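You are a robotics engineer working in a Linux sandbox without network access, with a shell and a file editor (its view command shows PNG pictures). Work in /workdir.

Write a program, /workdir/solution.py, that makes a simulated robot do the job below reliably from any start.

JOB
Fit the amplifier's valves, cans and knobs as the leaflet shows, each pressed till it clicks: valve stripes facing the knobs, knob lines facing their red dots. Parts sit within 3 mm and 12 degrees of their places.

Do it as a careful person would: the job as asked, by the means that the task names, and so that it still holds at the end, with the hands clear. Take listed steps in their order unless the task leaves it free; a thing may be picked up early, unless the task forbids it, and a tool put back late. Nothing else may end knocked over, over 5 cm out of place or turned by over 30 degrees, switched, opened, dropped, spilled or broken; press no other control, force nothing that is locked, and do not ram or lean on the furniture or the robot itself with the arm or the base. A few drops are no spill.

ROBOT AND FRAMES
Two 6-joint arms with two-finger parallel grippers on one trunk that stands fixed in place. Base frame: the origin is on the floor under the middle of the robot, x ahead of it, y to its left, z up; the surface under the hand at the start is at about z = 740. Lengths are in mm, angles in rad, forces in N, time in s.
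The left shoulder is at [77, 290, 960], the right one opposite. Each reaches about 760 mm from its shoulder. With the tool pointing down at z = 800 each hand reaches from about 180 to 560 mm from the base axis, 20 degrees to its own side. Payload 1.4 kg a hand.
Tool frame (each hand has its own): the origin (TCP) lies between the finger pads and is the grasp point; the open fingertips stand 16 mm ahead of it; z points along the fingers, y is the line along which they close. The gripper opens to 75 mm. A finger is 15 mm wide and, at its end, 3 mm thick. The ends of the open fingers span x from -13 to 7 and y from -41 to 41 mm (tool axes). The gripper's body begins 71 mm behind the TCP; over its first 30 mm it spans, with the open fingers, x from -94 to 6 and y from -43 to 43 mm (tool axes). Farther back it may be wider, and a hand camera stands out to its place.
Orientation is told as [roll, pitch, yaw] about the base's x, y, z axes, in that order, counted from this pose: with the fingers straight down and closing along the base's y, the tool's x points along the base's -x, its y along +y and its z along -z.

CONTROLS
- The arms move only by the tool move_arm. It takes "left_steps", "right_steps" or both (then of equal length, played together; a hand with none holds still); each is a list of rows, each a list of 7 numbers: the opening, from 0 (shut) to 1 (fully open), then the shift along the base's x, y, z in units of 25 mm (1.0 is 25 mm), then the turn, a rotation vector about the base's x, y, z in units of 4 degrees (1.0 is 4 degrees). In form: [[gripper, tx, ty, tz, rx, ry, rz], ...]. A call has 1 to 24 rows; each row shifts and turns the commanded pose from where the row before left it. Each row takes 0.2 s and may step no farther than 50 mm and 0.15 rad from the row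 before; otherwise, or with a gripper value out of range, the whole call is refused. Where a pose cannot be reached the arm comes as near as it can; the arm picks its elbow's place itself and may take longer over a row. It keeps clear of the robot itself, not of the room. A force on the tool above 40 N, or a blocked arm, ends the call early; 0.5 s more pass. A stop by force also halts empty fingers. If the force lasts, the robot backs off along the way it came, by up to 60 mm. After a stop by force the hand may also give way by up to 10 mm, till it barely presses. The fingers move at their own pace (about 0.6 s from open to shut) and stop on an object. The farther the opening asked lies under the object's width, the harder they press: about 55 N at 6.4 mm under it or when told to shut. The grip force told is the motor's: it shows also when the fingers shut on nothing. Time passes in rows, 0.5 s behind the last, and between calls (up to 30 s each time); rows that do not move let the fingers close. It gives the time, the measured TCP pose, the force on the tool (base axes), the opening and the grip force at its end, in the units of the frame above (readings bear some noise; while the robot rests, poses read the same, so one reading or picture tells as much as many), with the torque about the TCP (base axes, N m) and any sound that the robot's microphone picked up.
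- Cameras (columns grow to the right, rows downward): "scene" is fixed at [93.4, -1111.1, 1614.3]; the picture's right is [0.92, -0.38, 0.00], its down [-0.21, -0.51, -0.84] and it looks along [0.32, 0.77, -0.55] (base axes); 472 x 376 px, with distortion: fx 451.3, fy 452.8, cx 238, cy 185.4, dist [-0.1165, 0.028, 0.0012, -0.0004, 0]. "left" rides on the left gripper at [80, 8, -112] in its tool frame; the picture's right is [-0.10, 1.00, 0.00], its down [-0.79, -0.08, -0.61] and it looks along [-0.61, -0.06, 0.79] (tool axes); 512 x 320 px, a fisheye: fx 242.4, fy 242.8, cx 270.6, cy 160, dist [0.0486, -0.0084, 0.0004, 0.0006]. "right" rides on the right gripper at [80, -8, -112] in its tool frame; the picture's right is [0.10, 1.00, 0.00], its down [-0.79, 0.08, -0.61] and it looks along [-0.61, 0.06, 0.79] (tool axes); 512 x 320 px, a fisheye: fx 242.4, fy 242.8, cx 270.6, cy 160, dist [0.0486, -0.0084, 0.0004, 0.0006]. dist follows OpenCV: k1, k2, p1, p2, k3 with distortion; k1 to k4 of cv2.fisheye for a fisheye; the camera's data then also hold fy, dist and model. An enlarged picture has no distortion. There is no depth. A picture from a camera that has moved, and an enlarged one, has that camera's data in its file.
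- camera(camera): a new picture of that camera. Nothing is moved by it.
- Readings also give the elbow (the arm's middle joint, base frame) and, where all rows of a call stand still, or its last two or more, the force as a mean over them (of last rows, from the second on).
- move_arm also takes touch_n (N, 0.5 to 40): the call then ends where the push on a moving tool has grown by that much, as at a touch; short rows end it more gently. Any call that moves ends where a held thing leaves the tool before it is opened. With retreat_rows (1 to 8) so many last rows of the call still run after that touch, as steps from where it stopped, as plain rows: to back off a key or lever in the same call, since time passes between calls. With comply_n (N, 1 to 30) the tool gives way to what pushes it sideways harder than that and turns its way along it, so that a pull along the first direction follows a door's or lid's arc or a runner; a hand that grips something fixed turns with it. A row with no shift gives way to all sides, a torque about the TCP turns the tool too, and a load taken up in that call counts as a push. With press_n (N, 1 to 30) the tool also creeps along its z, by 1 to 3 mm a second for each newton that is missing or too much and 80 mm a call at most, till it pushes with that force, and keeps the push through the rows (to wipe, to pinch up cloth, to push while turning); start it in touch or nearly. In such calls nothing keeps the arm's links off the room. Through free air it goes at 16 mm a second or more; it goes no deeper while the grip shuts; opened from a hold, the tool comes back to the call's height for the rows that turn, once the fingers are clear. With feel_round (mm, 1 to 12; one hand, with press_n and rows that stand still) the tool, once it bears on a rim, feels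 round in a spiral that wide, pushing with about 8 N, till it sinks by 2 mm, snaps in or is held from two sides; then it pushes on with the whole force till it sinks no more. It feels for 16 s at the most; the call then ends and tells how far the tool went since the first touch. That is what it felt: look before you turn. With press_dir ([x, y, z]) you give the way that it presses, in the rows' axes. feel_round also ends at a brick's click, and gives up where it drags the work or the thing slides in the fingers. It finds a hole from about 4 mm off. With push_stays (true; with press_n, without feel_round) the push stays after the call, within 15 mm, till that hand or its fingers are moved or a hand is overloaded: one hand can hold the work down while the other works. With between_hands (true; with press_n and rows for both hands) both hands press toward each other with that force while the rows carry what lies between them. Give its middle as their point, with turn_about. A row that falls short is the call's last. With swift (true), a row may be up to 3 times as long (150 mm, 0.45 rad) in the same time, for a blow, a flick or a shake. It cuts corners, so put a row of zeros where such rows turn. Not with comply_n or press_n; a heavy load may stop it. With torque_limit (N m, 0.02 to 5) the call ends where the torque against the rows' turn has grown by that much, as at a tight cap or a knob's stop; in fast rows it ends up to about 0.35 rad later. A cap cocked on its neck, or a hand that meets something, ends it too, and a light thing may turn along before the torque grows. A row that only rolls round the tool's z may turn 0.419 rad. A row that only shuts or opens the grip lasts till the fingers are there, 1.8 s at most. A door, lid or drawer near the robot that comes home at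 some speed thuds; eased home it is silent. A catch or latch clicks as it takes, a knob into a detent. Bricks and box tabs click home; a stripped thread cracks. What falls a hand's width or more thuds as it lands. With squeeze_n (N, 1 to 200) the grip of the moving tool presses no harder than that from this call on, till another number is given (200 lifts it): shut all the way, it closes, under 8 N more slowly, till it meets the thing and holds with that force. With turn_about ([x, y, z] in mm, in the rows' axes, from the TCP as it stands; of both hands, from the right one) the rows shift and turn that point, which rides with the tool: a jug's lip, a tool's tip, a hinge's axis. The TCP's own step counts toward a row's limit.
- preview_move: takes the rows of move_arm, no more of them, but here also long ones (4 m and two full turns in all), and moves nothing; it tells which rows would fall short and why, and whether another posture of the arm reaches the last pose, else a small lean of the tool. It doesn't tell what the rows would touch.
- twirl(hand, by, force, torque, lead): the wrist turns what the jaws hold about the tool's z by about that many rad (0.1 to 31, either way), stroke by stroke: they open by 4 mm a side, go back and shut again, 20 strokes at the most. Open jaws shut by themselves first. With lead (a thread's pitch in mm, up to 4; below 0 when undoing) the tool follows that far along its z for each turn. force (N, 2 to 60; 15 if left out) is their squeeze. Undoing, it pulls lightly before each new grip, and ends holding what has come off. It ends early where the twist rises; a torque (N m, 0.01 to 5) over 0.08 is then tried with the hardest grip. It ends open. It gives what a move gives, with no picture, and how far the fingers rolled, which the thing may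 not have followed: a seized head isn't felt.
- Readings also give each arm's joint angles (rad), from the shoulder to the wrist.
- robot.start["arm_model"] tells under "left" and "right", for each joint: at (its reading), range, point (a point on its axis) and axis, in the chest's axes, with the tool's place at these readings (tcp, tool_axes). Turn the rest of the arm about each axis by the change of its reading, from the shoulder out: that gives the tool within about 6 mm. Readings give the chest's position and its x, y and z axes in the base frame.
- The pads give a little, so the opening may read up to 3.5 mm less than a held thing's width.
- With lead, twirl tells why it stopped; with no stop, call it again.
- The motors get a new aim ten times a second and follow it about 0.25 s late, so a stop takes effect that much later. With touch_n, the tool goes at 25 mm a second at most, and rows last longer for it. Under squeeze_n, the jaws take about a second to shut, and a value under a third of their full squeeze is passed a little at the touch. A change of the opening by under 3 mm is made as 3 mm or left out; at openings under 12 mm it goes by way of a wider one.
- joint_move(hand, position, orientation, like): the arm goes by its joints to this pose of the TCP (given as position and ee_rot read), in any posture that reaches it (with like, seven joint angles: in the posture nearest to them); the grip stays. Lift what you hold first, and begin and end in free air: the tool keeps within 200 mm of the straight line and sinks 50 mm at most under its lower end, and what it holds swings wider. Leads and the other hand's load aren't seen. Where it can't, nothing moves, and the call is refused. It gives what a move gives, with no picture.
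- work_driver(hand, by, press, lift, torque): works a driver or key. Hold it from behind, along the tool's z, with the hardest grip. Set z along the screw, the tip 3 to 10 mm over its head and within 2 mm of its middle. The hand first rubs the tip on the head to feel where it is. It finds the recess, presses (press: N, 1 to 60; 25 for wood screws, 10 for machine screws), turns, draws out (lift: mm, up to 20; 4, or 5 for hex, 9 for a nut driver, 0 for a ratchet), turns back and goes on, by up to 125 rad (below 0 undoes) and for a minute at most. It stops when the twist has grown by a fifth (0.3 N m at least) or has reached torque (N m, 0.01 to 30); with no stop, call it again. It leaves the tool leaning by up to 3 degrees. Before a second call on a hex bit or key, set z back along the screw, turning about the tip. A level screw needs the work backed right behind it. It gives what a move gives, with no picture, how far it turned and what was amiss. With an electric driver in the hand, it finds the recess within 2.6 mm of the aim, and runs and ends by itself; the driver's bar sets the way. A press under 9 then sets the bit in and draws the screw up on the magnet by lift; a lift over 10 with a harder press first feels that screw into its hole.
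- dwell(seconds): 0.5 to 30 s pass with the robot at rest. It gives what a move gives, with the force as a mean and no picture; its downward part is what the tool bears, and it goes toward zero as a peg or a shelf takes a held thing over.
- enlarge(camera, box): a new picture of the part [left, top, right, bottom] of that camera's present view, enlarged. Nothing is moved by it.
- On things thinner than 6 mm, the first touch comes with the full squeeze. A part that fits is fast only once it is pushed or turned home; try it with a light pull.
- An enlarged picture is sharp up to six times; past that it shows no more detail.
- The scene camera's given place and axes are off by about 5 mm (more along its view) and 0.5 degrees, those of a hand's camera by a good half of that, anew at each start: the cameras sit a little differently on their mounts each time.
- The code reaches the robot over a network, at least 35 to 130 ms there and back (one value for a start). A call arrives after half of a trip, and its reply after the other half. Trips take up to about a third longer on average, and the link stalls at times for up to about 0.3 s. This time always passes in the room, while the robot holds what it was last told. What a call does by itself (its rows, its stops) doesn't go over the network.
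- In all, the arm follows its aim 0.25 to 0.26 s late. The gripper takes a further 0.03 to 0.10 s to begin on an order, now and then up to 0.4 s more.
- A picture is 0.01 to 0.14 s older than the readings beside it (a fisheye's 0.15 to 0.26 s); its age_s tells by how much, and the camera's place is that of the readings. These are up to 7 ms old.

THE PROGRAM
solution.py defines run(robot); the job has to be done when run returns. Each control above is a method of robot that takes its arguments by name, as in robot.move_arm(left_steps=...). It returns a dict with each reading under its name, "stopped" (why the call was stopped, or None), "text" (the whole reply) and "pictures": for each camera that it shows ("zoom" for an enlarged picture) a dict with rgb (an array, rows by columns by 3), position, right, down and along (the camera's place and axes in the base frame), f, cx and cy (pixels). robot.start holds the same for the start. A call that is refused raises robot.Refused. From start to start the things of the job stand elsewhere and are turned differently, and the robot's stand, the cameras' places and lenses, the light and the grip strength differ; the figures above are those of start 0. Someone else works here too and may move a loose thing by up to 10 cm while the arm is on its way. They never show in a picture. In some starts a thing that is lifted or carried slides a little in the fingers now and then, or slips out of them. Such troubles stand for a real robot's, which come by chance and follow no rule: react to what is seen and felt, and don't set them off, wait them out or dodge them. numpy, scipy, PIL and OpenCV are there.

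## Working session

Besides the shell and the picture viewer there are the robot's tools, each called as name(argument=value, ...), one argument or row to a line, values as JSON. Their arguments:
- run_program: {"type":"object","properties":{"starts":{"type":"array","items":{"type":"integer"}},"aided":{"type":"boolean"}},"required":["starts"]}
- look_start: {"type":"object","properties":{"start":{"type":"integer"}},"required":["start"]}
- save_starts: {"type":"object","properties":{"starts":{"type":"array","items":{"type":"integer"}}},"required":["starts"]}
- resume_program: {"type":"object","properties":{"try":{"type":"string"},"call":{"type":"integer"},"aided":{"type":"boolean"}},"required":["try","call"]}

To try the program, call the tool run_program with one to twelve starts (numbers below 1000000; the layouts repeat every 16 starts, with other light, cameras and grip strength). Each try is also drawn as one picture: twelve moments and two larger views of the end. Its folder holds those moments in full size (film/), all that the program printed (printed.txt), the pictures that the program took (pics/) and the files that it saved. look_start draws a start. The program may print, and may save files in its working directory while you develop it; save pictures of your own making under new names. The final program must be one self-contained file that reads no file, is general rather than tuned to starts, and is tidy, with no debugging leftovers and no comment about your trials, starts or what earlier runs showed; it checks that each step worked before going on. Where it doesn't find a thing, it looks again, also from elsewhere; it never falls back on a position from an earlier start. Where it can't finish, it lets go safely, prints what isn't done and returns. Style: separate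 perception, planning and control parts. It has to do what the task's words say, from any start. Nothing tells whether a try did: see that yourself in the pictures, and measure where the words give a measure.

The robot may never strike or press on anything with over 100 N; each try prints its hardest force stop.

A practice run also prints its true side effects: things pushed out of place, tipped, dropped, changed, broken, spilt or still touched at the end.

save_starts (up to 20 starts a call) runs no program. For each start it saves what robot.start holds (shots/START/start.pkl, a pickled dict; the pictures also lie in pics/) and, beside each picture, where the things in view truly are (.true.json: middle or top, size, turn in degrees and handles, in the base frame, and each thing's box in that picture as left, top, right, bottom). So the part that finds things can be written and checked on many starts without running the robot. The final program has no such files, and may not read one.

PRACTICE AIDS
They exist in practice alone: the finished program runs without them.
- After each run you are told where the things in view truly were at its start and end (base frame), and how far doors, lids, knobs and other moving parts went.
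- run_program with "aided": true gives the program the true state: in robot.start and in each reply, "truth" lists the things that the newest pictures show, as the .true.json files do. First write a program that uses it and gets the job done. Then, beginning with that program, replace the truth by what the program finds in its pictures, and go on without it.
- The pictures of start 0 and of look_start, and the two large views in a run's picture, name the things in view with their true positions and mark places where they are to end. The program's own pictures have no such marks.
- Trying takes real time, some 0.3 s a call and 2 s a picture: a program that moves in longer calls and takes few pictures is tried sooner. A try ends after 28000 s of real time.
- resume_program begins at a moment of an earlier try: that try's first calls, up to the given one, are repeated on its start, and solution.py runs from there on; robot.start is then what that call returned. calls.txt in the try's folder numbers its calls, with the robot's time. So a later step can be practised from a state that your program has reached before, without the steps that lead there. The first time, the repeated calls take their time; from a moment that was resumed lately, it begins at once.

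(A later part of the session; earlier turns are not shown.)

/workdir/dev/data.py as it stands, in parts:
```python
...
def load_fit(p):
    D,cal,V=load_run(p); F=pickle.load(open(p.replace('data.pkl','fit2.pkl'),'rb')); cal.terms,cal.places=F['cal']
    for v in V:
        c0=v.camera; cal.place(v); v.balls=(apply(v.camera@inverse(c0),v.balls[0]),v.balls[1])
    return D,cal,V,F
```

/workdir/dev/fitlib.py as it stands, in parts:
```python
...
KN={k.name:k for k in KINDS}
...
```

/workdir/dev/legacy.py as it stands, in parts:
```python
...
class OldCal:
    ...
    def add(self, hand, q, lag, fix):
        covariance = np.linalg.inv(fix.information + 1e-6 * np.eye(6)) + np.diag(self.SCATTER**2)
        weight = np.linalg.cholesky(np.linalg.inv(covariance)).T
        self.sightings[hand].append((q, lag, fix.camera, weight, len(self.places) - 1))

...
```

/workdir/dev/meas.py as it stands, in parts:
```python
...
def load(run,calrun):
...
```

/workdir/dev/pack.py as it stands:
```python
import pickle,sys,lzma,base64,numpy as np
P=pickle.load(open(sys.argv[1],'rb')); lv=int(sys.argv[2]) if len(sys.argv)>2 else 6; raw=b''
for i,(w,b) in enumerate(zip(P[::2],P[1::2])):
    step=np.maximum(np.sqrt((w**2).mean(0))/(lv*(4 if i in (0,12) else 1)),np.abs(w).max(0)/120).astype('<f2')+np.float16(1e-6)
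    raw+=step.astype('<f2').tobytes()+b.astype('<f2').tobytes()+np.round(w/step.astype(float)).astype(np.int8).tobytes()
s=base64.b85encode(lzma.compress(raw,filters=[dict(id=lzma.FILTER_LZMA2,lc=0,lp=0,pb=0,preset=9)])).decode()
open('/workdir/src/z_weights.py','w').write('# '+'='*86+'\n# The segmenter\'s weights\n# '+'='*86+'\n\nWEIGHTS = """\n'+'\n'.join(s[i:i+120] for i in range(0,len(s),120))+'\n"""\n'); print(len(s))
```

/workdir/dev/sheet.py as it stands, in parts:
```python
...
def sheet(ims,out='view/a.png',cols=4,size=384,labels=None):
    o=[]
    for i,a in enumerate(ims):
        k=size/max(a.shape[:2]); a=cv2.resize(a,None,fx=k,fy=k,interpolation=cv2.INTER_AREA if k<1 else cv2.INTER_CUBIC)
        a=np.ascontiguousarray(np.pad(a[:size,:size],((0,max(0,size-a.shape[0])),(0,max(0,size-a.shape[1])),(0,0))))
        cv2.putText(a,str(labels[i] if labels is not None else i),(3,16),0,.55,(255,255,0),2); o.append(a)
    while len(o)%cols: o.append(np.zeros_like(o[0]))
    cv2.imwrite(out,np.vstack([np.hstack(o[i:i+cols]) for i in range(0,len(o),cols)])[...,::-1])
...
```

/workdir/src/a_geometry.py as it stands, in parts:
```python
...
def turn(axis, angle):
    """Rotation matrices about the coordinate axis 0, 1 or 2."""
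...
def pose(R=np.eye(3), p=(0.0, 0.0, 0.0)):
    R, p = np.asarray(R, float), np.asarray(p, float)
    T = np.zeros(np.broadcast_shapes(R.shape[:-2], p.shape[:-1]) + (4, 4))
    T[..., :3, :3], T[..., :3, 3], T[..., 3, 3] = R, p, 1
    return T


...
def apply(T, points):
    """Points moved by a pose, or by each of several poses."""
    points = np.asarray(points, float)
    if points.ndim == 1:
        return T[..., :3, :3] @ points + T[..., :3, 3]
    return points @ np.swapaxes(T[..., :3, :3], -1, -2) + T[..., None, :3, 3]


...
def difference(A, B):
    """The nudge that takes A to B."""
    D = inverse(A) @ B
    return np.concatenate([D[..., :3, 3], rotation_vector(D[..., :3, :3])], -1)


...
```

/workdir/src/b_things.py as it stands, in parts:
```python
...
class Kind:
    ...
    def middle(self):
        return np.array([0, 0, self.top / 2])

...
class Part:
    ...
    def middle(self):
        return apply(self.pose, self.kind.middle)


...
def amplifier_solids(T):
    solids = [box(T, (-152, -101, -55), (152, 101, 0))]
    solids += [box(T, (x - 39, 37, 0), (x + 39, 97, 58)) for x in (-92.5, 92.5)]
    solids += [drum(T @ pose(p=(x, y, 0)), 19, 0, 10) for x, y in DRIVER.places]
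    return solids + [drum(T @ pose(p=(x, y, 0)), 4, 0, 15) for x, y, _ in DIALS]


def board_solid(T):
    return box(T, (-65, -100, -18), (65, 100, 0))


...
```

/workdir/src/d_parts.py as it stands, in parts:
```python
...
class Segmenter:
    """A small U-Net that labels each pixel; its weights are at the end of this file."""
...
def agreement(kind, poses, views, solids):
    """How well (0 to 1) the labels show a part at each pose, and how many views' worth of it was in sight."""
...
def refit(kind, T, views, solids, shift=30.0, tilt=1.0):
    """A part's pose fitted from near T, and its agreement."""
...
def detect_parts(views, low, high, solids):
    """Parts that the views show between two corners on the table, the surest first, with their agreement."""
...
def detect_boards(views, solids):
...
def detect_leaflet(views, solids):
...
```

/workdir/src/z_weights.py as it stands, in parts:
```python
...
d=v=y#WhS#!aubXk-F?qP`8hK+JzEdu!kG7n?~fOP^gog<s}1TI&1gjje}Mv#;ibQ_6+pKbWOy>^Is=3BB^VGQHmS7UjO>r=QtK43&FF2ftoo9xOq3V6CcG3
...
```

```bash
cd /workdir; cat dev/render.py dev/fitlib.py dev/sheet.py; cat dev/exp.py; sleep 60; tail -2 dev/net2.log
```

```text
from label2 import *
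CLS={'rectifier valve':3,'power valve':4,'driver valve':5,'screening can':7,'volume knob':8,'tone knob':9}  # 0 other 1 board 2 leaflet 6 glass
def poly(v,P,hull=True):
    c=apply(inverse(v.camera),P); m=np.zeros(tuple(v.size[::-1]),np.uint8)
    if c[:,2].max()<15: return m>0
    if c[:,2].min()<15:
        a,b=P[c[:,2]>=15],P[c[:,2]<15]; za,zb=c[c[:,2]>=15,2],c[c[:,2]<15,2]; t=((za[:,None]-15)/(za[:,None]-zb))[...,None]; P=np.vstack([a,(a[:,None]*(1-t)+b*t).reshape(-1,3)])
    U=np.clip(v.project(P),-8000,8000).astype(np.float32); H=cv2.convexHull(U)[:,0]; lo=np.clip(H.min(0),0,v.size).astype(int); hi=np.clip(H.max(0)+2,0,v.size).astype(int)
    if (hi<=lo).any(): return m>0
    big=np.zeros(tuple((hi-lo)[::-1]*4),np.uint8); cv2.fillConvexPoly(big,np.round(((H-lo+.5)*4-.5)*16).astype(np.int32),255,cv2.LINE_8,4)
    m[lo[1]:hi[1],lo[0]:hi[0]]=cv2.resize(big,tuple(hi-lo),interpolation=cv2.INTER_AREA); return m>150
def hit_box(o,d,s):
    oo=apply(inverse(s.pose),o); dd=d@s.pose[:3,:3]; dd=np.where(abs(dd)<1e-9,1e-9,dd); a,b=(-np.array(s.half)-oo)/dd,(np.array(s.half)-oo)/dd; return np.minimum(a,b).max(-1)
def hit_turned(o,d,T,prof):
    oo=apply(inverse(T),o); dd=d@T[:3,:3]; t0=-(oo-[0,0,prof[:,1].mean()])@dd.T; ts=t0[:,None]+np.arange(-55,55,1.5); P=oo+dd[:,None]*ts[...,None]
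    g=np.maximum(np.hypot(P[...,0],P[...,1])-np.interp(P[...,2],prof[:,1],prof[:,0]),np.maximum(prof[0,1]-P[...,2],P[...,2]-prof[-1,1])); return ts[np.arange(len(ts)),np.argmin(np.maximum(g,0),1)]
def band(m,r):
    k=cv2.getStructuringElement(cv2.MORPH_ELLIPSE,(2*int(r+.5)+1,)*2); return cv2.morphologyEx(m.astype(np.uint8),cv2.MORPH_GRADIENT,k)>0
def corners(s): return apply(s.pose,np.array(list(itertools.product((-1,1),repeat=3)))*s.half)
def render(v,amp,boards,leaf,parts,robot=None):
    """parts: (kind,T,shift,sure,mark) with mark = angle | 'low' | None"""
    sh=tuple(v.size[::-1]); L=np.zeros(sh,np.uint8); Z=np.full(sh,1e4,np.float32); A=np.zeros(sh,np.uint8); ID=np.full(sh,-1); o=v.camera[:3,3]; grid=np.stack(np.meshgrid(np.arange(sh[1]),np.arange(sh[0])),-1)
    def put(m,z,c,i=-1):
        w=np.zeros(sh,bool); w[m]=z<Z[m]; Z[m]=np.minimum(Z[m],z); L[w]=c; A[w]=0; ID[w]=i; return w
    def far(P): return np.linalg.norm(P-o)
    if leaf is not None:
        P=apply(leaf,np.array([(x,y,z) for x in (-210,210) for y,z in ((-96.5,0),(37.5,265),(96.5,0))])); L[poly(v,P)]=255; m=poly(v,P[[0,1,3,4]]); L[m]=2; L[band(m,6*v.scale(P[[0,1,3,4]].mean(0))+1)]=255
    for b in boards:
        P=apply(b,np.vstack([10*CIRCLE[::3]+(x,y,z) for x in (-55,55) for y in (-90,90) for z in (-18,0)])); m=poly(v,P); put(m,hit_box(o,v.rays(grid[m]),board_solid(b))+6,1); L[band(m,min(2*v.scale(b[:3,3]),8)+.5)]=255
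    for s in amplifier_solids(amp)[:3]:
        m=poly(v,corners(s))
        if m.any():
            bd=band(m,min(3*v.scale(s.pose[:3,3]),12))&(L>0); put(m,hit_box(o,v.rays(grid[m]),s)+3,0); L[bd]=255
    for j,(kind,T,s,sure,mark) in sorted(enumerate(parts),key=lambda p:-far(apply(p[1][1],p[1][0].middle))):
        c=apply(T,kind.middle)
        if apply(inverse(v.camera),c)[2]<30 or not v.inside(v.project(c),-60*v.scale(c)): continue
        w=turned(v,s); eye=apply(inverse(T),o); whole=np.zeros(sh,bool); z0=Z.copy()
        if kind.is_valve and not (T[2,2]>.99 and min(abs(T[2,3]-758),abs(T[2,3]-795))<3):
            m=poly(w,apply(T,lathe(np.array([(10.3,-12.),(10.3,0)])))); L[m&(L>0)]=255
        for n,prof in enumerate(kind.pieces):
            m=poly(w,apply(T,lathe(prof)))
            if m.any():
                st=np.flatnonzero(m.ravel()); sub=st[::3]; z=np.interp(st,sub,hit_turned(o,w.rays(grid.reshape(-1,2)[sub]),T,prof)); whole|=put(m,z,6 if n else CLS[kind.name],j)
        if kind.is_valve and T[2,2]>.99 and abs(T[2,3]-795)<12 and kind is DRIVER and np.linalg.norm(apply(inverse(amp),T[:3,3])[:2]-np.array(DRIVER.places),axis=1).min()<5:
            L[poly(w,apply(pose(p=(*T[:2,3],795)),lathe(np.array([(19,0),(19,9.)]))))&(L==CLS[kind.name])]=255
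        me=(ID==j)&(L==CLS[kind.name]); R=kind.pieces[0][0,0]
        if not kind.is_valve and eye[2]>kind.top: A[poly(w,apply(T,kind.pieces[0][-1,0]*CIRCLE+kind.top*UP))&me]|=1
        if eye[2]<0: A[poly(w,apply(T,R*CIRCLE))&me]|=2
        if kind is not CAN:
            if mark is None: A[me]|=8
            elif kind.is_valve:
                h=kind.pieces[0][-1,1]; strip=lambda a,b: apply(T,np.array([(15.4*np.cos(t),15.4*np.sin(t),z) for t in (a,b) for z in (1,h)])); face=lambda a: unit(eye-15*np.array([np.cos(a),np.sin(a),.6]))@(np.cos(a),np.sin(a),0)
                if mark=='low':
                    for a in np.arange(0,360,10)*DEG:
                        if (T[:3,:3]@(np.cos(a),np.sin(a),0))[2]<.35 and face(a)>-.1: A[poly(w,strip(a-.12,a+.12))]|=8
                elif face(mark)>-.15:
                    m=poly(w,strip(mark-.143,mark+.143)); A[m&(ID==j)]|=4 if face(mark)>.1 else 8
            elif eye[2]>kind.top: A[poly(w,apply(T@pose(turn(2,mark)),np.array([(x,y,18.2) for x in (2,R-.5) for y in (-1.4,1.4)])))&(ID==j)]|=4
        if not sure: bd=band(whole,1.8*v.scale(c)); L[bd]=255; A[whole]|=8
    if v.balls is not None:
        C=apply(inverse(v.camera),v.balls[0]); fr=np.zeros(sh,bool); core=np.zeros(sh,bool)
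        for P,c,r in zip(v.balls[0],C,v.balls[1]):
            if c[2]<5 or np.linalg.norm(c)<r+2 or not v.inside(v.project(P),-3*r*v.f/c[2]): continue
            Tt=along_axis(P-o,P); k=np.linalg.norm(c)/np.sqrt(c@c-r*r); m=poly(v,apply(Tt,CIRCLE[::4]*(r*k+1.5+.06*r))); fr|=m&(np.linalg.norm(c)-r-2<Z)
        L[fr&(L>0)]=255
        for P in v.balls[0][:50].reshape(2,25,3).tolist()+v.balls[0][70:120].reshape(2,25,3).tolist():
            P=np.array(P)
            for ids in ([0,2,7,16,19,17,14,11,8,5,3],[17,19,22,20]):
                Q=P[ids]; m=poly(v,Q); n=unit(np.cross(Q[1]-Q[0],Q[2]-Q[0]) if len(ids)==4 else np.cross(P[16]-P[0],P[14]-P[2])); dd=v.rays(grid[m])@n; t=(Q.mean(0)-o)@n/np.where(abs(dd)<1e-3,1e-3,dd)
                w=np.zeros(sh,bool); w[m]=np.clip(t,np.linalg.norm(Q-o,axis=1).min(),np.linalg.norm(Q-o,axis=1).max())<Z[m]-6; L[w]=0; A[w]=0
    A[L==255]=8
    return L,A
def pack(v,L,A,cs):
    sc=[(*v.project(c),v.scale(c),k) for c,k in cs if v.inside(v.project(c),-5) and apply(inverse(v.camera),c)[2]>30]
    return dict(jpg=cv2.imencode('.jpg',v.rgb,[cv2.IMWRITE_JPEG_QUALITY,94,cv2.IMWRITE_JPEG_SAMPLING_FACTOR,cv2.IMWRITE_JPEG_SAMPLING_FACTOR_444])[1],lab=cv2.imencode('.png',np.dstack([L,A,A*0]))[1],parts=sc,scale=v.f/max(v.camera[2,3]-770,120)*max(-v.camera[2,2],.5))
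def do(p):
    D,cal,V,F=load_fit(p); W=F['W']; out=[]
    for i,v in enumerate(V):
        H=F['H'][i]; parts=[]; good=[o['shift'][i][0] for o in F['fit'].values() if i in o['shift'] and o['shift'][i][1]>.45 and o['shift'][i][2]>.4]; med=np.median(good,0) if good else np.zeros(2)
        for k in H:
            if k in F['fit']:
                o=F['fit'][k]; s,val,sh=o['shift'].get(i,(0,0,0)); sure=val>.42 and sh>.25; kind=KN[k[0]]; m=o.get('mark')
                mark=0. if k[3]<3 or k[3]>177 or kind is CAN else m[0] if m[1]>.18 and m[2]>=2 else 'low' if kind.is_valve and (m[1]<.12 or (o['T'][:3,:3]@turn(2,m[0]))[2,0]<.2) else None
                parts.append((kind,o['T'],s if sure else med,sure,mark))
        pz=lambda k,z:W@pose(turn(2,k[2]*DEG),(*k[1][:2],z))
        L,A=render(turned(v,med),cal.amplifier,[pz(k,758) for k in H if 'board' in k[0]],[pz(k,740) for k in H if 'leaf' in k[0]][0],[(a,b,c-med,d,e) for a,b,c,d,e in parts])
        out.append(pack(v,L,A,[(apply(T,k.middle),CLS[k.name]) for k,T,*_ in parts]))
    pickle.dump(out,open(f"/workdir/train/{p.split('/')[-2]}.pkl",'wb'))
PAL=np.array([(0,0,0),(160,110,0),(90,90,255),(255,140,0),(0,255,0),(255,0,0),(0,220,255),(255,255,255),(200,0,255),(255,130,170)]+[(70,70,70)]*246,np.uint8)
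def show(rgb,L,A):
    im=(rgb*.6+PAL[L]*.4).astype(np.uint8); im[A&1>0]//=np.uint8([1,1,4]); im[A&2>0]//=np.uint8([4,1,1]); im[A&4>0]=(255,255,0); return im
if __name__=='__main__':
    from multiprocessing import Pool
    os.makedirs('/workdir/train',exist_ok=True); Pool(2).map(do,sorted(glob.glob(sys.argv[1])),1)
from lib import *
KN={k.name:k for k in KINDS}
def mkview(d):
    v=View.__new__(View); v.balls=None; v.blurs={}; v.__dict__.update(d); v.blurs={}; return v
def load2(run):
    D=pickle.load(open(f'/workdir/runs/{run}/log2.pkl','rb')); cal=Calibration(); cal.terms,cal.places=D['cal']; return cal,D['log']
def own_balls(cal,v):
    return arm_balls(cal,v.hand,v.q,hand_balls(v.hand,v.width))
def overlay(v,kind,T,solids=(),crop=None,im=None):
    im=(255*(v.rgb/255.)**.7).astype(np.uint8) if im is None else im; P,N,t=contour(kind,T,v); W=apply(T,P); hid=hidden(v.camera[:3,3],W,solids,v.balls); U=v.project(W)
    k=2; im=cv2.resize(im,None,fx=k,fy=k,interpolation=cv2.INTER_CUBIC)
    for p,h in zip(U,hid): cv2.circle(im,tuple(int(a) for a in ((p+.5)*k-.5)*16),24,(255,0,255) if h else (0,255,255),-1,cv2.LINE_AA,4)
    m=apply(T,(15.5,0,10) if kind.is_valve else (kind.width/2-3,0,kind.top)); cv2.circle(im,tuple(int(a) for a in v.project(m)*k),5,(255,255,0),-1)
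    if crop:
        c=np.clip((U.min(0)+U.max(0))/2*k,0,1023); r=int(np.ptp(U,axis=0).max()*k*.58); im=np.pad(im,((r,r),(r,r),(0,0)))[int(c[1]):int(c[1])+2*r,int(c[0]):int(c[0])+2*r]
    return im
import sys,pickle,cv2,numpy as np,glob
def sheet(ims,out='view/a.png',cols=4,size=384,labels=None):
    o=[]
    for i,a in enumerate(ims):
        k=size/max(a.shape[:2]); a=cv2.resize(a,None,fx=k,fy=k,interpolation=cv2.INTER_AREA if k<1 else cv2.INTER_CUBIC)
        a=np.ascontiguousarray(np.pad(a[:size,:size],((0,max(0,size-a.shape[0])),(0,max(0,size-a.shape[1])),(0,0))))
        cv2.putText(a,str(labels[i] if labels is not None else i),(3,16),0,.55,(255,255,0),2); o.append(a)
    while len(o)%cols: o.append(np.zeros_like(o[0]))
    cv2.imwrite(out,np.vstack([np.hstack(o[i:i+cols]) for i in range(0,len(o),cols)])[...,::-1])
if __name__=='__main__':
    L=pickle.load(open(glob.glob(f'runs/{sys.argv[1]}*/log.pkl')[0],'rb')); idx=eval(sys.argv[2]) if len(sys.argv)>2 else range(len(L))
    idx=list(idx)
    sheet([L[i]['pic']['rgb'] for i in idx],cols=int(sys.argv[3]) if len(sys.argv)>3 else 4,size=int(sys.argv[4]) if len(sys.argv)>4 else 384,labels=[f"{i} {L[i]['tag']}" for i in idx])
"""experiment harness on top of src"""
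import os; os.environ['OMP_NUM_THREADS']=os.environ['OPENBLAS_NUM_THREADS']='1'
from lib import *
import meas, traceback
cv2.setNumThreads(1)
KN={k.name:k for k in KINDS}
ZC={'rect':35,'powe':36,'driv':23,'scre':34.5,'volu':9,'tone':9}
class X:
    def __init__(s,robot):
        s.cal=Calibration(); s.arms=Arms(robot,s.cal); s.rng=np.random.default_rng(0); s.log=[]; s.f=open('out.txt','w'); s.held={h:None for h in HANDS}
        s.truth={}; s.note(robot.start.get('truth')); s.robot=robot
        s.solids=[box(np.eye(4),(250,-700,700),(900,700,880)),box(np.eye(4),(690,-250,700),(950,350,1030))]; s.parts=[]
        e=robot.enlarge
        def enl(**k):
            r=e(**k); s.lasttruth=r.get('truth'); return r
        s.arms.robot=type('R',(),dict(move_arm=staticmethod(robot.move_arm),enlarge=staticmethod(enl),dwell=staticmethod(getattr(robot,'dwell',None)),joint_move=staticmethod(getattr(robot,'joint_move',None)),Refused=getattr(robot,'Refused',None)))
    def p(s,*a): print(*a,file=s.f,flush=True)
    def note(s,tr):
        for t in tr or []: s.truth[t['name'],tuple(t['centre'])]=t
    def carried(s,h):
        b=hand_balls(h,s.arms.width(h))
        return b if s.held[h] is None else np.vstack([b,part_balls(s.held[h][0],inverse(s.held[h][1]))])
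    def room(s,h,skip=None,other=True):
        o=OTHER[h]; c,r=arm_balls(s.cal,o,s.arms.joints(o),s.carried(o))
        return Room(s.cal,h,s.solids+[x for k,T in s.parts if T is not skip for x in part_solids(k,T)],(c,r) if other else None)
    def go(s,h,q,rest=0):
        t=time.process_time(); path=plan_path(s.room(h),s.arms.joints(h),q,s.carried(h),s.rng)
        if path is None: raise Trouble('no path')
        s.arms.follow(h,path[1:],rest=rest)
    def look(s,h,P,r,tag=None):
        v=s.arms.look(h,np.array(P,float),r); v.tag=tag; v.truth=s.lasttruth; s.log.append(dict(pic=dict(rgb=v.rgb),tag=tag,view={k:x for k,x in v.__dict__.items()})); return v
    def views(s,h,P,r,dist,n,tag,flattest=35,steepest=90):
        P=np.array(P,float); q,c=viewpoints(s.room(h),P,dist,s.carried(h),s.rng,steepest,flattest); used=[]; qs=[]
        for i in range(n):
            d=unit(c-P); cost=joint_travel(s.arms.joints(h),q)/1500
            for u,qq in zip(used,qs): cost=cost+2*np.exp(-np.sum((d-u)**2,1)/.3)+np.exp(-np.sum((q-qq)[:,3:]**2,1)/.8)
            k=np.argmin(cost); used.append(d[k]); qs.append(q[k]); s.go(h,q[k],2); yield s.look(h,P,r,tag)
    def sight(s,v):
        h=v.hand; fix=None; cal=s.cal
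        if len(cal.sightings[h])>=3: fix=track_plate(v,inverse(cal.amplifier)@v.camera,cal.spread(h))
        if fix is None: fix=search_plate(v,cal.spread(h))
        if fix is None: s.p('no fix'); return
        if not cal.places: cal.new_place(v.camera@inverse(fix.camera))
        d=distance(cal.amplifier@fix.camera,v.camera); cal.add(h,v.q,v.lag,fix); cal.solve(); cal.place(v); return len(fix.dots),round(float(d[0]),1),round(float(d[1]/DEG),2)
    def park(s,h):
        T=pose(turn(2,-SIDE[h]*.0)@TOOL_DOWN,(290,SIDE[h]*330,980)); s.go(h,s.cal.joints(h,T)[0])
    def calibrate(s,h,n=6):
        out=[]
        for i in range(2):
            if s.cal.places: break
            for v in s.views(h,(470,20,795),210,(260,320),1,'amp',55): out.append(s.sight(v))
        for v in s.views(h,s.cal.amplifier[:3,3],130,(170,260),n,'amp'): out.append(s.sight(v))
        s.p(h,'cal',out)
    def world(s,S):
        for c in ('scene','left','right'): s.note(json.load(open(f'/workdir/shots/{S%16}/pics/000_{c}.true.json'))['things'])
        amp=[t for t in s.truth.values() if t['name']=='valve amplifier'][0]; s.off=np.r_[s.cal.places[-1][:2]-amp['centre'][:2],0]
        s.solids=amplifier_solids(s.cal.amplifier)+[box(np.eye(4),(715,-270,700),(950,280,1000))]; s.parts=[]
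        for t in s.truth.values():
            c=t['centre']+s.off
            if 'board' in t['name']: s.solids.append(board_solid(pose(turn(2,t['yaw']*DEG),c+9*UP)))
            elif t['name'] in KN and not any(k.name==t['name'] and np.linalg.norm(apply(T,(0,0,ZC[k.name[:4]]))-c)<5 for k,T in s.parts):
                R=turn(2,(t['yaw']*DEG-(KN[t['name']].facing or 0)*-1)*(t['tilt']==0))@turn(1,t['tilt']*DEG); s.parts.append((KN[t['name']],pose(R,c-R[:,2]*ZC[t['name'][:4]])))
    def measure(s,h,i,n=3):
        k,T=s.parts[i]; c=apply(T,(0,0,ZC[k.name[:4]])); vs=list(s.views(h,c,65,(140,200),n,k.name,30,65))
        if abs(T[2,2])>.95: T2,sc=meas.fit(k,T,vs,spread=np.array([10,10,3,.01,.01,1e-3]))
        else: T2,sc=meas.init_fit(k,dict(centre=c,tilt=np.degrees(np.arccos(T[2,2]))),vs,0)
        s.p(k.name,'fit',difference(T,T2),round(sc,2)); s.parts[i]=(k,T2); return T2
    def pick(s,h,i,G,squeeze=200,lift=40):
        k,T=s.parts[i]; A=s.arms; tool=T@G; A.set_opening(h,open_width(k)); s.go(h,s.cal.joints(h,backed_off(tool,45))[0])
        A.slide(h,tool); ok=A.settle(h,tool,.8); s.p('pre-grip',ok,difference(tool,A.tool(h))*[1,1,1,57,57,57]); before=A.tool(h)
        A.set_opening(h,0,squeeze_n=squeeze); A.play(h,[],4); s.p('grip',A.width(h),A.reply[h+'_gripper_force'],difference(before,A.tool(h))*[1,1,1,57,57,57])
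        G=centred(k,inverse(T)@A.tool(h)); del s.parts[i]; s.held[h]=(k,G); A.slide(h,shifted(A.tool(h),lift*UP),rest=1); s.p('lifted',A.width(h)); return G
    def save(s): pickle.dump(dict(log=s.log,cal=(s.cal.terms,s.cal.places)),open('log2.pkl','wb')); pickle.dump([dict(pic=e['pic'],tag=e['tag']) for e in s.log],open('log.pkl','wb'))
    def extra(s): return [l for l in s.arms.reply['text'].split('\n') if not l.startswith(('left_','right_','chest','time'))and 'joints allow' not in l]
def which(robot):
    tr=[t for t in robot.start['truth'] if t['name']=='valve amplifier'][0]
    for S in range(16):
        for c in ('scene','left','right'):
            if any(t['name']=='valve amplifier' and np.linalg.norm(np.array(t['centre'])-tr['centre'])<2 for t in json.load(open(f'/workdir/shots/{S}/pics/000_{c}.true.json'))['things']): return S
def wrap(fn):
    def run(robot):
        x=X(robot)
        try: fn(x)
        except Exception: x.p(traceback.format_exc())
        x.save()
    return run
4500 787 [0.3268 0.0144 0.0087 0.0034]
5000 877 [0.3181 0.0147 0.0102 0.0035]
```

```bash
cd /workdir; cat > dev/t26.py <<'EOF'
from lib import *
PAL=np.array([(0,0,0),(160,110,0),(90,90,255),(255,140,0),(0,255,0),(255,0,0),(0,220,255),(255,255,255),(200,0,255),(255,130,170)]+[(70,70,70)]*246,np.uint8)
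def show(rgb,L,A):
    im=(rgb*.6+PAL[L]*.4).astype(np.uint8); im[A&1>0]//=np.uint8([1,1,4]); im[A&2>0]//=np.uint8([4,1,1]); im[A&4>0]=(255,255,0); return im
def painted(rgb,lab):
    p=np.dstack([cv2.resize(x,rgb.shape[1::-1]) for x in lab]); return show(rgb,p[...,:10].argmax(-1).astype(np.uint8),((p[...,10:]>127)@[1,2,4]).astype(np.uint8))
if __name__=='__main__':
    import glob
    seg=Segmenter(); rng=np.random.default_rng(int(sys.argv[2])); ims=[]; fs=sorted(glob.glob(sys.argv[1]))
    for n in range(15):
        D=pickle.load(open(fs[n%len(fs)],'rb')); d=D[rng.integers(len(D))]; rgb=cv2.imdecode(d['jpg'],1); ims.append(painted(rgb,seg(rgb,max([p[2] for p in d['parts']]+[1]))))
    sheet(ims,cols=5,size=340)
EOF
python dev/pack.py dev/net2.pkl 8; python dev/t26.py "train/*.pkl" 1; cat dev/label2.py
```

```text
65620
import os; os.environ['OMP_NUM_THREADS']=os.environ['OPENBLAS_NUM_THREADS']='1'
from data import *
import glob
cv2.setNumThreads(1)
def shift_search(v,kind,T,sol,R=6,line=None):
    P,N,t=line or contour(kind,T,v); Wd=apply(T,P); U=v.project(Wd); ok=v.inside(U,4)&~hidden(v.camera[:3,3],Wd,sol,v.balls); share=ok@t/t.sum()
    if ok.sum()<12: return np.zeros(2),0,0
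    U,N,t=U[ok],N[ok],t[ok]; sc=v.scale(Wd.mean(0)); st=max(.25*sc,.5); n=int(R*1.45*sc/st)+3; ac=np.arange(-n,n+1)*st
    g=U[:,None,None]+N[:,None,None]*ac[:,None,None]+(N[:,::-1]*[-1,1])[:,None,None]*(np.arange(-2,3)*sc*.4)[:,None]
    pr=sample(v.blurred(max(.8,.3*sc)),g).mean(2); E=np.linalg.norm(pr[:,2:]-pr[:,:-2],axis=-1)/st*sc*.5
    mx=ndimage.maximum_filter1d(E,7,axis=1); E=(E/(mx+1e-6))**2*mx**2/(mx**2+.15**2)
    r=np.arange(-R,R+.01,.2)*sc; S=np.stack(np.meshgrid(r,r),-1); o=(S@N.T)/st+n-1
    val=sample(E.astype(np.float32),np.stack([o,np.broadcast_to(np.arange(len(N)),o.shape)],-1))@t/t.sum()
    i=np.unravel_index(np.argmax(val-.1*np.sum((S/sc/R)**2,-1)),val.shape); return S[i],val[i],share
def turned(v,s):
    w=mkview(v.__dict__); w.camera=v.camera@pose(rotation((s[1]/v.f,-s[0]/v.f,0))); return w
def do(p):
    D,cal,V=load_run(p); F=pickle.load(open(p.replace('data.pkl','fit.pkl'),'rb')); H,inst,W,fit=F['H'],F['inst'],F['W'],F['fit']
    for v in V:
        if v.tag=='amp':
            fx=track_plate(v,inverse(cal.amplifier)@v.camera,cal.SCATTER*3)
            if fx: cal.add(v.hand,v.q,v.lag,fx)
    data={h:[np.array(c) for c in zip(*cal.sightings[h])] for h in HANDS}; log=[]
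    for rnd in range(3):
        base=amplifier_solids(cal.amplifier)+[board_solid(pose(turn(2,b[2]*DEG),apply(W,np.add(b[1],9*UP)))) for b in inst if 'board' in b[0]]; obs=[]
        for j,(k,o) in enumerate(fit.items()):
            kind=KN[k[0]]; c=apply(o['T'],kind.middle); o['shift']={}
            for i,v in enumerate(V):
                if k in H[i] and v.inside(v.project(c),-10) and v.scale(c)>.55:
                    sol=base+[s for k2 in H[i] if k2!=k and k2 in fit and np.linalg.norm(np.subtract(k2[1],k[1]))<200 for s in part_solids(KN[k2[0]],fit[k2]['T'])[-1:]]
                    s,val,share=shift_search(v,kind,o['T'],sol,[7,4,2.5][rnd]); o['shift'][i]=(s,val,share)
                    if val>.42 and share>.45: obs.append((i,j,(v.project(c)+s-v.centre)/v.f,np.linalg.norm(s)/v.scale(c)))
        log.append(f"{len(obs)} {np.percentile([o[3] for o in obs],[50,90])}")
        if rnd==2: break
        vi,pj,uv,_=map(np.array,zip(*obs)); C0=np.array([apply(o['T'],KN[k[0]].middle) for k,o in fit.items()]); n=len(cal.EXPECTED)
        Q=np.array([v.q for v in V]); LAG=np.array([v.lag for v in V]); HD=np.array([v.hand for v in V])
        def misses(x):
            terms=cal.EXPECTED+x[:2*n].reshape(2,n)*cal.SPREAD; place=x[2*n:2*n+3]*[1,1,.01]; C=C0+x[2*n+3:].reshape(-1,3); out=[x[:2*n],x[2*n+3:]/8]
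            for h,t in zip(HANDS,terms):
                q,lag,seen,w,_=data[h]; e=(w@difference(cal.amplifier_pose(place)@seen,cal.tool(h,q,lag,t)@cal.mount(h,t))[...,None])[...,0]; out.append((e/(1+np.sum(e**2,1,keepdims=True)/30)**.25).ravel())
                m=HD[vi]==h; cam=inverse(cal.tool(h,Q[vi[m]],LAG[vi[m]],t)@cal.mount(h,t)); P=(cam[:,:3,:3]@C[pj[m],:,None])[...,0]+cam[:,:3,3]
                e=(P[:,:2]-uv[m]*P[:,2:])/(.3+P[:,2:]*.0012); out.append((e/(1+np.sum(e**2,1,keepdims=True)/4)**.5).ravel())
            return np.concatenate(out)
        x=least_squares(misses,np.concatenate([(cal.terms[h]-cal.EXPECTED)/cal.SPREAD for h in HANDS]+[cal.places[-1]/[1,1,.01],C0.ravel()*0]),max_nfev=25).x
        old=cal.amplifier; cal.terms=dict(zip(HANDS,cal.EXPECTED+x[:2*n].reshape(2,n)*cal.SPREAD)); cal.places=[x[2*n:2*n+3]*[1,1,.01]]; W=cal.amplifier@inverse(old)@W
        for v in V:
            c0=v.camera; cal.place(v); v.balls=(apply(v.camera@inverse(c0),v.balls[0]),v.balls[1])
        for (k,o),d in zip(fit.items(),x[2*n+3:].reshape(-1,3)):
            kind=KN[k[0]]; o['T']=shifted(o['T'],d); zc=ZC[k[0][:4]]; c=apply(o['T'],(0,0,zc))
            good=sorted([i for i,(s,val,sh) in o['shift'].items() if sh>.5],key=lambda i:-V[i].scale(c)*o['shift'][i][2]**2)[:6]; o['views']=good or o['views']; vs=[V[i] for i in o['views']]
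            cand=[o['T']]+[shifted(T,c-apply(T,(0,0,zc))) for T in init_poses(k,W)[:2+14*(rnd==1 and o['s']<.45)] if 3<k[3]<177]
            def prior(T,s=2): return np.r_[(apply(T,(0,0,zc))-c)/s,(T[2,2]-np.cos(k[3]*DEG))/.02,T[:2,2]/.01*(len(cand)==1)]
            o['T'],o['s']=max((fit_part(kind,T,vs,base,prior,(2,1.4,1,.7,.6,.5)) for T in cand),key=lambda r:r[1]); o['d']=apply(o['T'],(0,0,zc))-apply(W,np.array(k[1],float))
    print(D['S'],log,' '.join(f"{o['s']:.2f}" for k,o in fit.items()),'z',np.array([o['d'][2] for o in fit.values()]).round(0),flush=True)
    F.update(W=W,cal=(cal.terms,cal.places)); pickle.dump(F,open(p.replace('data.pkl','fit2.pkl'),'wb'))
if __name__=='__main__':
    from multiprocessing import Pool
    Pool(2).map(do,sorted(glob.glob(sys.argv[1])),1)
```

View /workdir/view/a.png

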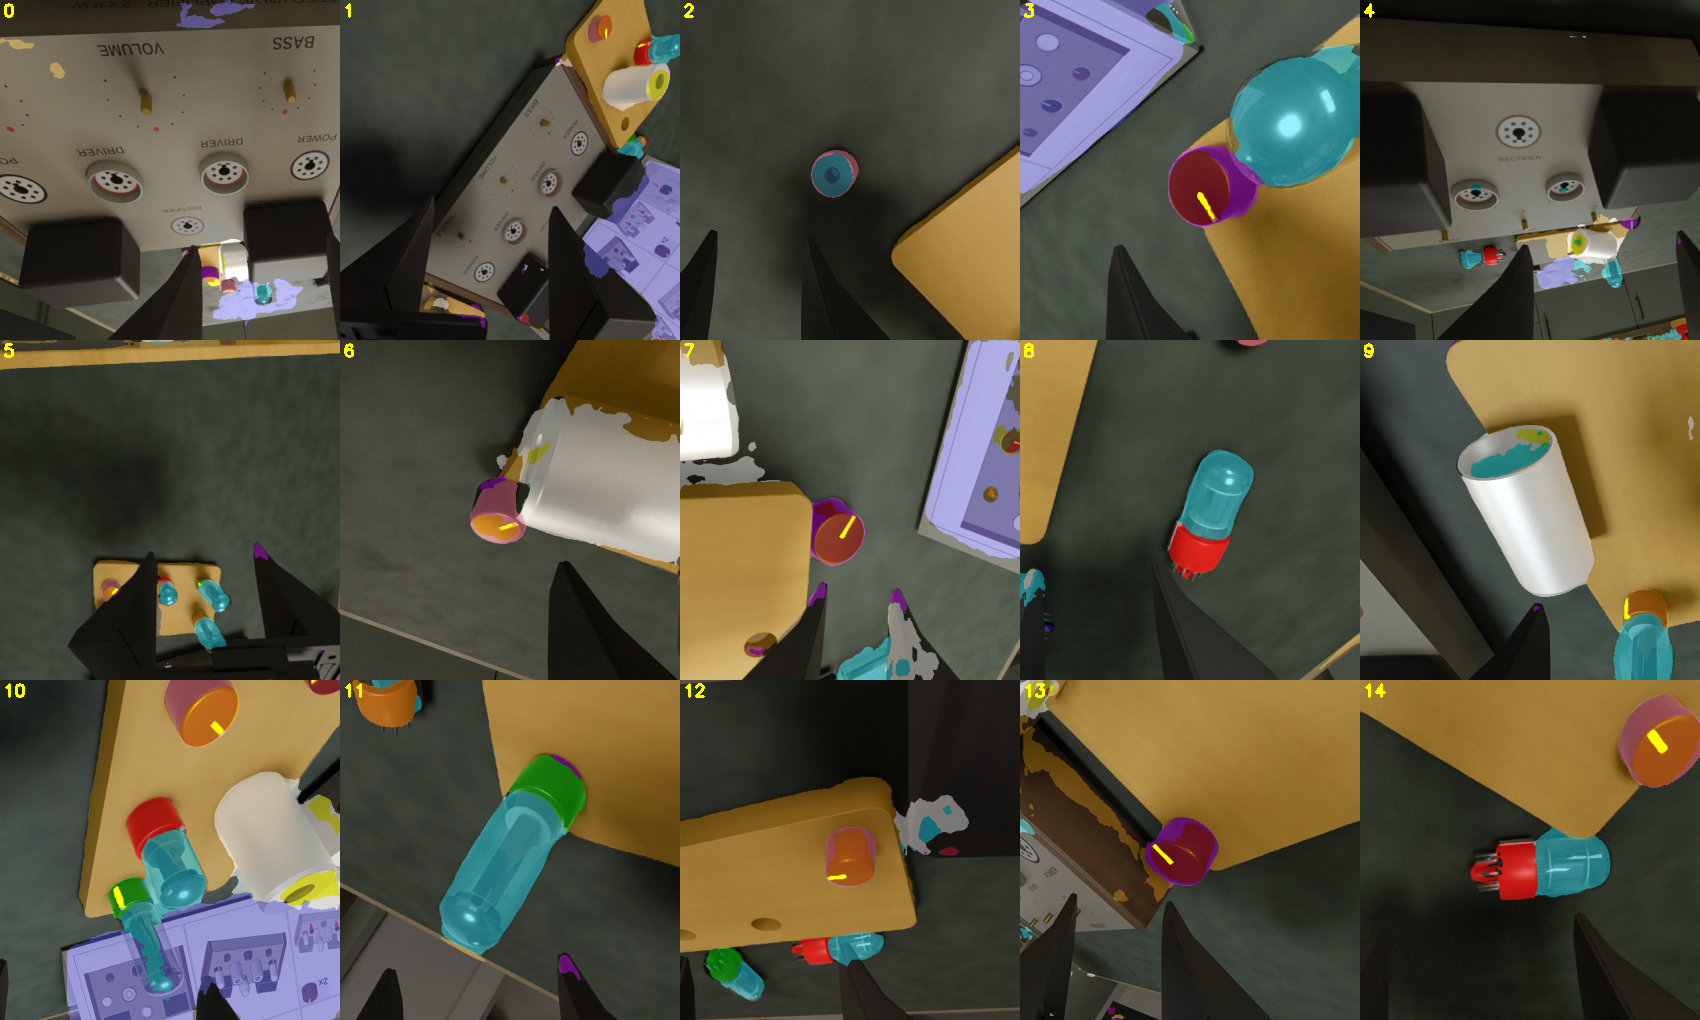

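```bash
cd /workdir; cat > dev/t28.py <<'EOF'
import os; os.environ['OMP_NUM_THREADS']=os.environ['OPENBLAS_NUM_THREADS']='1'
from data import *
import glob
cv2.setNumThreads(1)
seg=Segmenter()
def vscale(v): return v.f/max(v.camera[2,3]-770,120)*max(-v.camera[2,2],.5)
def do(p):
    D,cal,V,F=load_fit(p); W=F['W']; H=F['H']; out=f"{D['S']} n={len(V)} tags={ {t:sum(v.tag==t for v in V) for t in ('amp','survey')} }"
    keep=[i for i in range(len(V)) if H[i]==H[-1]]; V=[V[i] for i in keep]; H=H[-1]; t=time.time()
    for v in V: v.labels=seg(v.rgb,vscale(v))
    t1=time.time(); sol=amplifier_solids(cal.amplifier); B=detect_boards(V,sol); t2=time.time(); Lf=detect_leaflet(V,sol); t3=time.time()
    pz=lambda k,z:W@pose(turn(2,k[2]*DEG),(*k[1][:2],z)); tb=[pz(k,758) for k in H if 'board' in k[0]]; tl=[pz(k,740) for k in H if 'leaf' in k[0]][0]
    out+=f" used {len(V)} seg {t1-t:.1f} boards {t2-t1:.1f} "+' '.join(f"{min(np.linalg.norm(b[:3,3]-x[:3,3]) for x in tb):.1f}" for b in B)+f" leaf {t3-t2:.1f} "+(str(difference(tl,Lf)[[0,1,5]]*[1,1,57]) if Lf is not None else 'NONE')
    sol+=[board_solid(b) for b in B]; P=detect_parts(V,(200,-650),(900,650),sol); out+=f" parts {time.time()-t3:.1f}s\n   "
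    true=[(KN[k[0]],F['fit'][k]['T']) for k in H if k in F['fit']]; used=set()
    for j,(k,T) in enumerate(true):
        c=[(np.linalg.norm(p.middle-apply(T,k.middle)),i) for i,(p,s) in enumerate(P) if p.kind is k]
        if not c or min(c)[0]>15: out+=f" {k.name[:2]}:MISS"; continue
        d,i=min(c); used.add(i); out+=f" {k.name[:2]}:{d:.1f}/{np.degrees(np.arccos(np.clip(P[i][0].pose[:3,2]@T[:3,2],-1,1))):.0f}/{P[i][1]:.2f}"
    out+=''.join(f" FALSE {p.kind.name[:2]}{p.middle.round()}{s:.2f}" for i,(p,s) in enumerate(P) if i not in used)
    print(out,flush=True)
if __name__=='__main__':
    from multiprocessing import Pool
    Pool(2).map(do,sorted(glob.glob(sys.argv[1])),1)
EOF
timeout 550 python dev/t28.py "runs/01[67]*/data.pkl"; cat dev/collect.py
```

```text
0 n=66 tags={'amp': 18, 'survey': 0} used 45 seg 2.4 boards 0.3 1.8 2.4 leaf 0.6 [ 0.63  6.54 -0.51] parts 11.7s
    re:MISS po:MISS po:MISS dr:2.0/1/0.80 dr:MISS sc:1.4/179/0.83 sc:0.7/0/0.87 to:MISS vo:0.5/1/0.80 to:0.6/1/0.82 FALSE sc[671. 433. 825.]0.62 FALSE po[ 635. -397.  762.]0.60
1 n=66 tags={'amp': 18, 'survey': 0} used 66 seg 3.6 boards 0.5 1.8 2.0 leaf 0.9 [-13.55  51.68 -25.11] parts 18.8s
    re:9.5/22/0.65 po:MISS po:MISS dr:6.2/7/0.69 dr:MISS sc:1.0/1/0.83 sc:0.4/0/0.78 to:0.5/1/0.86 vo:0.9/2/0.75 to:1.5/1/0.84
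2 n=66 tags={'amp': 18, 'survey': 0} used 66 seg 3.7 boards 0.5 3.0 0.9 leaf 0.9 [-0.23  6.24  0.97] parts 17.2s
    re:10.6/18/0.55 po:MISS po:7.9/15/0.65 dr:1.4/1/0.87 dr:9.5/23/0.71 sc:0.3/2/0.83 sc:1.3/1/0.76 to:0.6/2/0.88 vo:2.6/19/0.57 to:1.0/1/0.76
3 n=66 tags={'amp': 18, 'survey': 0} used 50 seg 2.6 boards 0.4 0.9 1.8 leaf 0.7 [-44.57  68.02  22.18] parts 12.6s
    re:5.7/10/0.70 po:MISS po:MISS dr:MISS dr:MISS sc:0.7/180/0.75 sc:0.9/1/0.71 to:0.9/16/0.72 vo:0.8/1/0.61 to:0.9/5/0.76
4 n=66 tags={'amp': 18, 'survey': 0} used 66 seg 3.2 boards 0.5 1.4 1.4 leaf 0.9 [-4.12 16.78  4.39] parts 15.1s
    re:MISS po:MISS po:MISS dr:0.8/2/0.85 dr:MISS sc:0.7/1/0.84 sc:1.2/0/0.81 to:0.6/1/0.80 vo:1.2/7/0.59 to:0.7/2/0.67
5 n=66 tags={'amp': 18, 'survey': 0} used 66 seg 3.0 boards 0.4 1.7 1.6 leaf 0.9 [15.27 28.37 16.34] parts 15.6s
    re:MISS po:MISS po:MISS dr:MISS dr:0.9/1/0.71 sc:0.6/1/0.81 sc:1.2/1/0.87 to:MISS vo:0.3/1/0.77 to:0.6/1/0.71
6 n=66 tags={'amp': 18, 'survey': 0} used 66 seg 3.1 boards 0.5 6.1 1.3 leaf 0.9 [-4.87 21.92  5.44] parts 14.4s
    re:MISS po:MISS po:MISS dr:MISS dr:6.6/10/0.70 sc:3.5/0/0.63 sc:1.2/1/0.73 to:0.9/1/0.66 vo:1.9/1/0.67 to:0.7/2/0.55
7 n=66 tags={'amp': 18, 'survey': 0} used 66 seg 3.1 boards 0.5 2.2 1.2 leaf 0.8 [-4.14  8.55 -1.47] parts 14.9s
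    re:MISS po:MISS po:MISS dr:MISS dr:11.1/29/0.61 sc:0.4/1/0.81 sc:2.3/1/0.69 to:0.7/2/0.79 vo:1.5/4/0.77 to:0.8/15/0.74
8 n=66 tags={'amp': 18, 'survey': 0} used 66 seg 4.0 boards 0.5 2.8 1.7 leaf 1.1 [  4.88  38.1  -23.73] parts 20.0s
    re:MISS po:MISS po:MISS dr:MISS dr:MISS sc:1.6/1/0.88 sc:2.3/176/0.69 to:1.4/3/0.78 vo:1.5/2/0.80 to:2.6/91/0.71
9 n=66 tags={'amp': 18, 'survey': 0} used 66 seg 4.3 boards 0.5 2.1 4.8 leaf 1.0 [0.44 7.98 0.46] parts 20.5s
    re:MISS po:MISS po:MISS dr:MISS dr:0.5/1/0.81 sc:1.9/1/0.79 sc:1.1/1/0.70 to:2.2/2/0.78 vo:MISS to:0.9/0/0.80 FALSE sc[728. 641. 815.]0.57
12 n=66 tags={'amp': 18, 'survey': 0} used 66 seg 3.4 boards 0.5 0.8 1.8 leaf 1.0 [-11.11  36.09 -12.82] parts 16.4s
    re:MISS po:MISS po:10.1/21/0.61 dr:MISS dr:MISS sc:1.8/1/0.78 sc:1.3/0/0.80 to:1.4/3/0.83 vo:0.8/2/0.88 to:0.9/2/0.78
10 n=66 tags={'amp': 18, 'survey': 0} used 66 seg 4.0 boards 0.5 1.3 1.8 leaf 1.0 [1.25 4.99 0.67] parts 21.2s
    re:MISS po:MISS po:MISS dr:MISS dr:1.1/1/0.75 sc:3.3/8/0.78 sc:0.8/0/0.86 to:0.9/5/0.66 vo:1.1/2/0.83 to:0.3/1/0.84
14 n=66 tags={'amp': 18, 'survey': 0} used 66 seg 4.1 boards 0.5 0.7 1.4 leaf 0.9 [-4.52 23.6  -8.31] parts 15.8s
    re:MISS po:MISS po:MISS dr:MISS dr:MISS sc:0.6/0/0.83 sc:0.5/0/0.80 to:0.8/2/0.76 vo:0.7/8/0.73 to:0.1/2/0.64
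13 n=66 tags={'amp': 18, 'survey': 0} used 66 seg 3.7 boards 0.5 1.9 2.7 leaf 1.0 [ 16.15  60.56 -20.03] parts 18.0s
    re:MISS po:MISS po:MISS dr:MISS dr:MISS sc:1.5/1/0.66 sc:0.6/0/0.86 to:1.7/8/0.88 vo:2.0/2/0.77 to:MISS
11 n=66 tags={'amp': 18, 'survey': 0} used 43 seg 2.8 boards 0.4 0.2 0.9 leaf 0.7 [  0.98  43.19 -20.16] parts 11.2s
    re:MISS po:MISS po:MISS dr:4.2/22/0.74 dr:MISS sc:MISS sc:2.6/7/0.65 to:MISS vo:0.7/1/0.85 to:0.6/1/0.91 FALSE sc[471. 251. 791.]0.60
15 n=66 tags={'amp': 18, 'survey': 0} used 66 seg 4.1 boards 0.5 3.0 1.2 leaf 0.9 [3.85 7.17 1.1 ] parts 17.0s
    re:MISS po:MISS po:MISS dr:MISS dr:MISS sc:MISS sc:0.5/1/0.79 to:2.1/2/0.81 vo:0.9/1/0.81 to:0.9/1/0.87
from exp import *
def main(x):
    S=which(x.robot); x.rng=np.random.default_rng(int(abs(x.robot.start['left_position'][0])*10+x.robot.start['pictures']['left']['rgb'].sum())%100000); rng=x.rng; D=[]
    x.solids=[box(np.eye(4),(250,-700,700),(900,700,865)),box(np.eye(4),(700,-350,700),(950,350,1010))]
    def look(h,P,r,tag=None):
        v=x.arms.look(h,np.array(P,float),r); x.note(x.lasttruth); o=OTHER[h]
        D.append(dict(jpg=cv2.imencode('.jpg',v.rgb[...,::-1],[cv2.IMWRITE_JPEG_QUALITY,96,cv2.IMWRITE_JPEG_SAMPLING_FACTOR,cv2.IMWRITE_JPEG_SAMPLING_FACTOR_444])[1],tag=tag,f=v.f,centre=v.centre,hand=h,q=v.q,lag=v.lag,width=v.width,other=(x.arms.joints(o),x.arms.width(o)),truth=x.lasttruth)); return v
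    x.look=look
    def some(h,P,r,dist,n,tag,fl=30,st=90):
        P=np.array(P,float); q,c=viewpoints(x.room(h),P,dist,x.carried(h),rng,st,fl); used=[]
        for i in range(n*(len(q)>0)):
            d=unit(c-P); cost=joint_travel(x.arms.joints(h),q)/1200+rng.uniform(0,.5,len(q))
            for u in used: cost=cost+2*np.exp(-np.sum((d-u)**2,1)/.5)
            k=np.argmin(cost); used.append(d[k])
            try: x.go(h,q[k],2)
            except Trouble as e: x.p(e); continue
            v=look(h,P,r,tag)
            if tag=='amp': x.p(x.sight(v))
    try:
        x.park('right')
        for h in HANDS:
            s=SIDE[h]
            for i in range(3):
                if not x.cal.sightings[h]: some(h,(470,20,795),210,(260,330),1,'amp',50)
            some(h,x.cal.amplifier[:3,3],150,(190,300),6,'amp')
            for i in range(9):
                x.arms.opening[h]=rng.choice([75,75,45,rng.uniform(15,75)])
                some(h,(rng.uniform(400,720),s*rng.uniform(80,430),760),rng.uniform(170,300),(240,380),1,'wide',40)
            if h=='left': x.world(S)
            x.solids=x.solids[:-1]+[box(np.eye(4),(700,-350,700),(950,350,1010))]
            for k,T in sorted(x.parts,key=lambda p:p[1][0,3]):
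                if s*(T[1,3]-x.cal.amplifier[1,3])>0: some(h,apply(T,k.middle),rng.uniform(65,110),(140,260),3,k.name,30,75)
            some(h,x.cal.amplifier[:3,3],130,(170,300),2,'amp'); x.park(h)
    finally:
        pickle.dump(dict(S=S,views=D,cal=(x.cal.terms,x.cal.places),truth=list(x.truth.values())),open('data.pkl','wb'))
run=wrap(main)/workdir/src/d_parts.py:192: RuntimeWarning: invalid value encountered in divide
  weight /= weight.sum(1, keepdims=True)
/workdir/src/d_parts.py:192: RuntimeWarning: invalid value encountered in divide
  weight /= weight.sum(1, keepdims=True)
```

```bash
cd /workdir; cat > dev/t29.py <<'EOF'
from t28 import *
from t26 import painted
p=sorted(glob.glob("runs/01[67]*/data.pkl"))[int(sys.argv[1])]
D,cal,V,F=load_fit(p); H=F['H']; keep=[i for i in range(len(V)) if H[i]==H[-1]]; V=[V[i] for i in keep]; H=H[-1]
for v in V: v.labels=seg(v.rgb,vscale(v))
sol=amplifier_solids(cal.amplifier); sol+=[board_solid(b) for b in detect_boards(V,sol)]
for k in H:
    if k in F['fit']:
        kind,T=KN[k[0]],F['fit'][k]['T']; a=agreement(kind,T[None],V,sol); T2,s,n=refit(kind,T,V,sol); print(kind.name,a,difference(T,T2)*[1,1,1,57,57,57],s,n)
EOF
python dev/t29.py 4
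```

```text
rectifier valve (array([0.76]), array([17.31])) [ 1.48  0.47 -0.27  1.67 -1.33 -0.  ] 0.7597900007168717 17.25714246017811
power valve (array([0.79]), array([18.39])) [ 0.22 -0.53  0.65 -0.33  0.33  0.  ] 0.7900589367138986 18.348962109290635
power valve (array([0.71]), array([18.4])) [-0.05  0.58 -0.6   0.73 -0.21  0.  ] 0.7036475893971585 18.477075526548443
driver valve (array([0.88]), array([12.81])) [ 0.04  0.29  0.44  0.68 -1.77 -0.  ] 0.8660223711772425 12.801536198431817
driver valve (array([0.81]), array([11.19])) [-0.48 -0.71  0.34 -1.4   0.86 -0.  ] 0.8135192549961328 11.170458930804156
screening can (array([0.85]), array([20.35])) [-0.23  0.23  0.5  -0.22  0.64  0.  ] 0.8494598090574003 20.34573914184741
screening can (array([0.82]), array([22.02])) [-0.19  0.24 -0.95 -0.57 -0.07 -0.  ] 0.8194508053924078 22.010141616779965
tone knob (array([0.81]), array([13.53])) [-0.05  0.71 -0.09  1.   -0.72 -0.  ] 0.8137620263058052 13.60900424603793
volume knob (array([0.6]), array([21.5])) [ 0.57 -0.14 -0.94 -0.42  1.19  0.  ] 0.6018399099605489 21.3725175693529
tone knob (array([0.69]), array([11.48])) [-0.13 -0.36 -0.56 -0.39  2.74 -0.  ] 0.6876425938332442 11.419875400128994
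```

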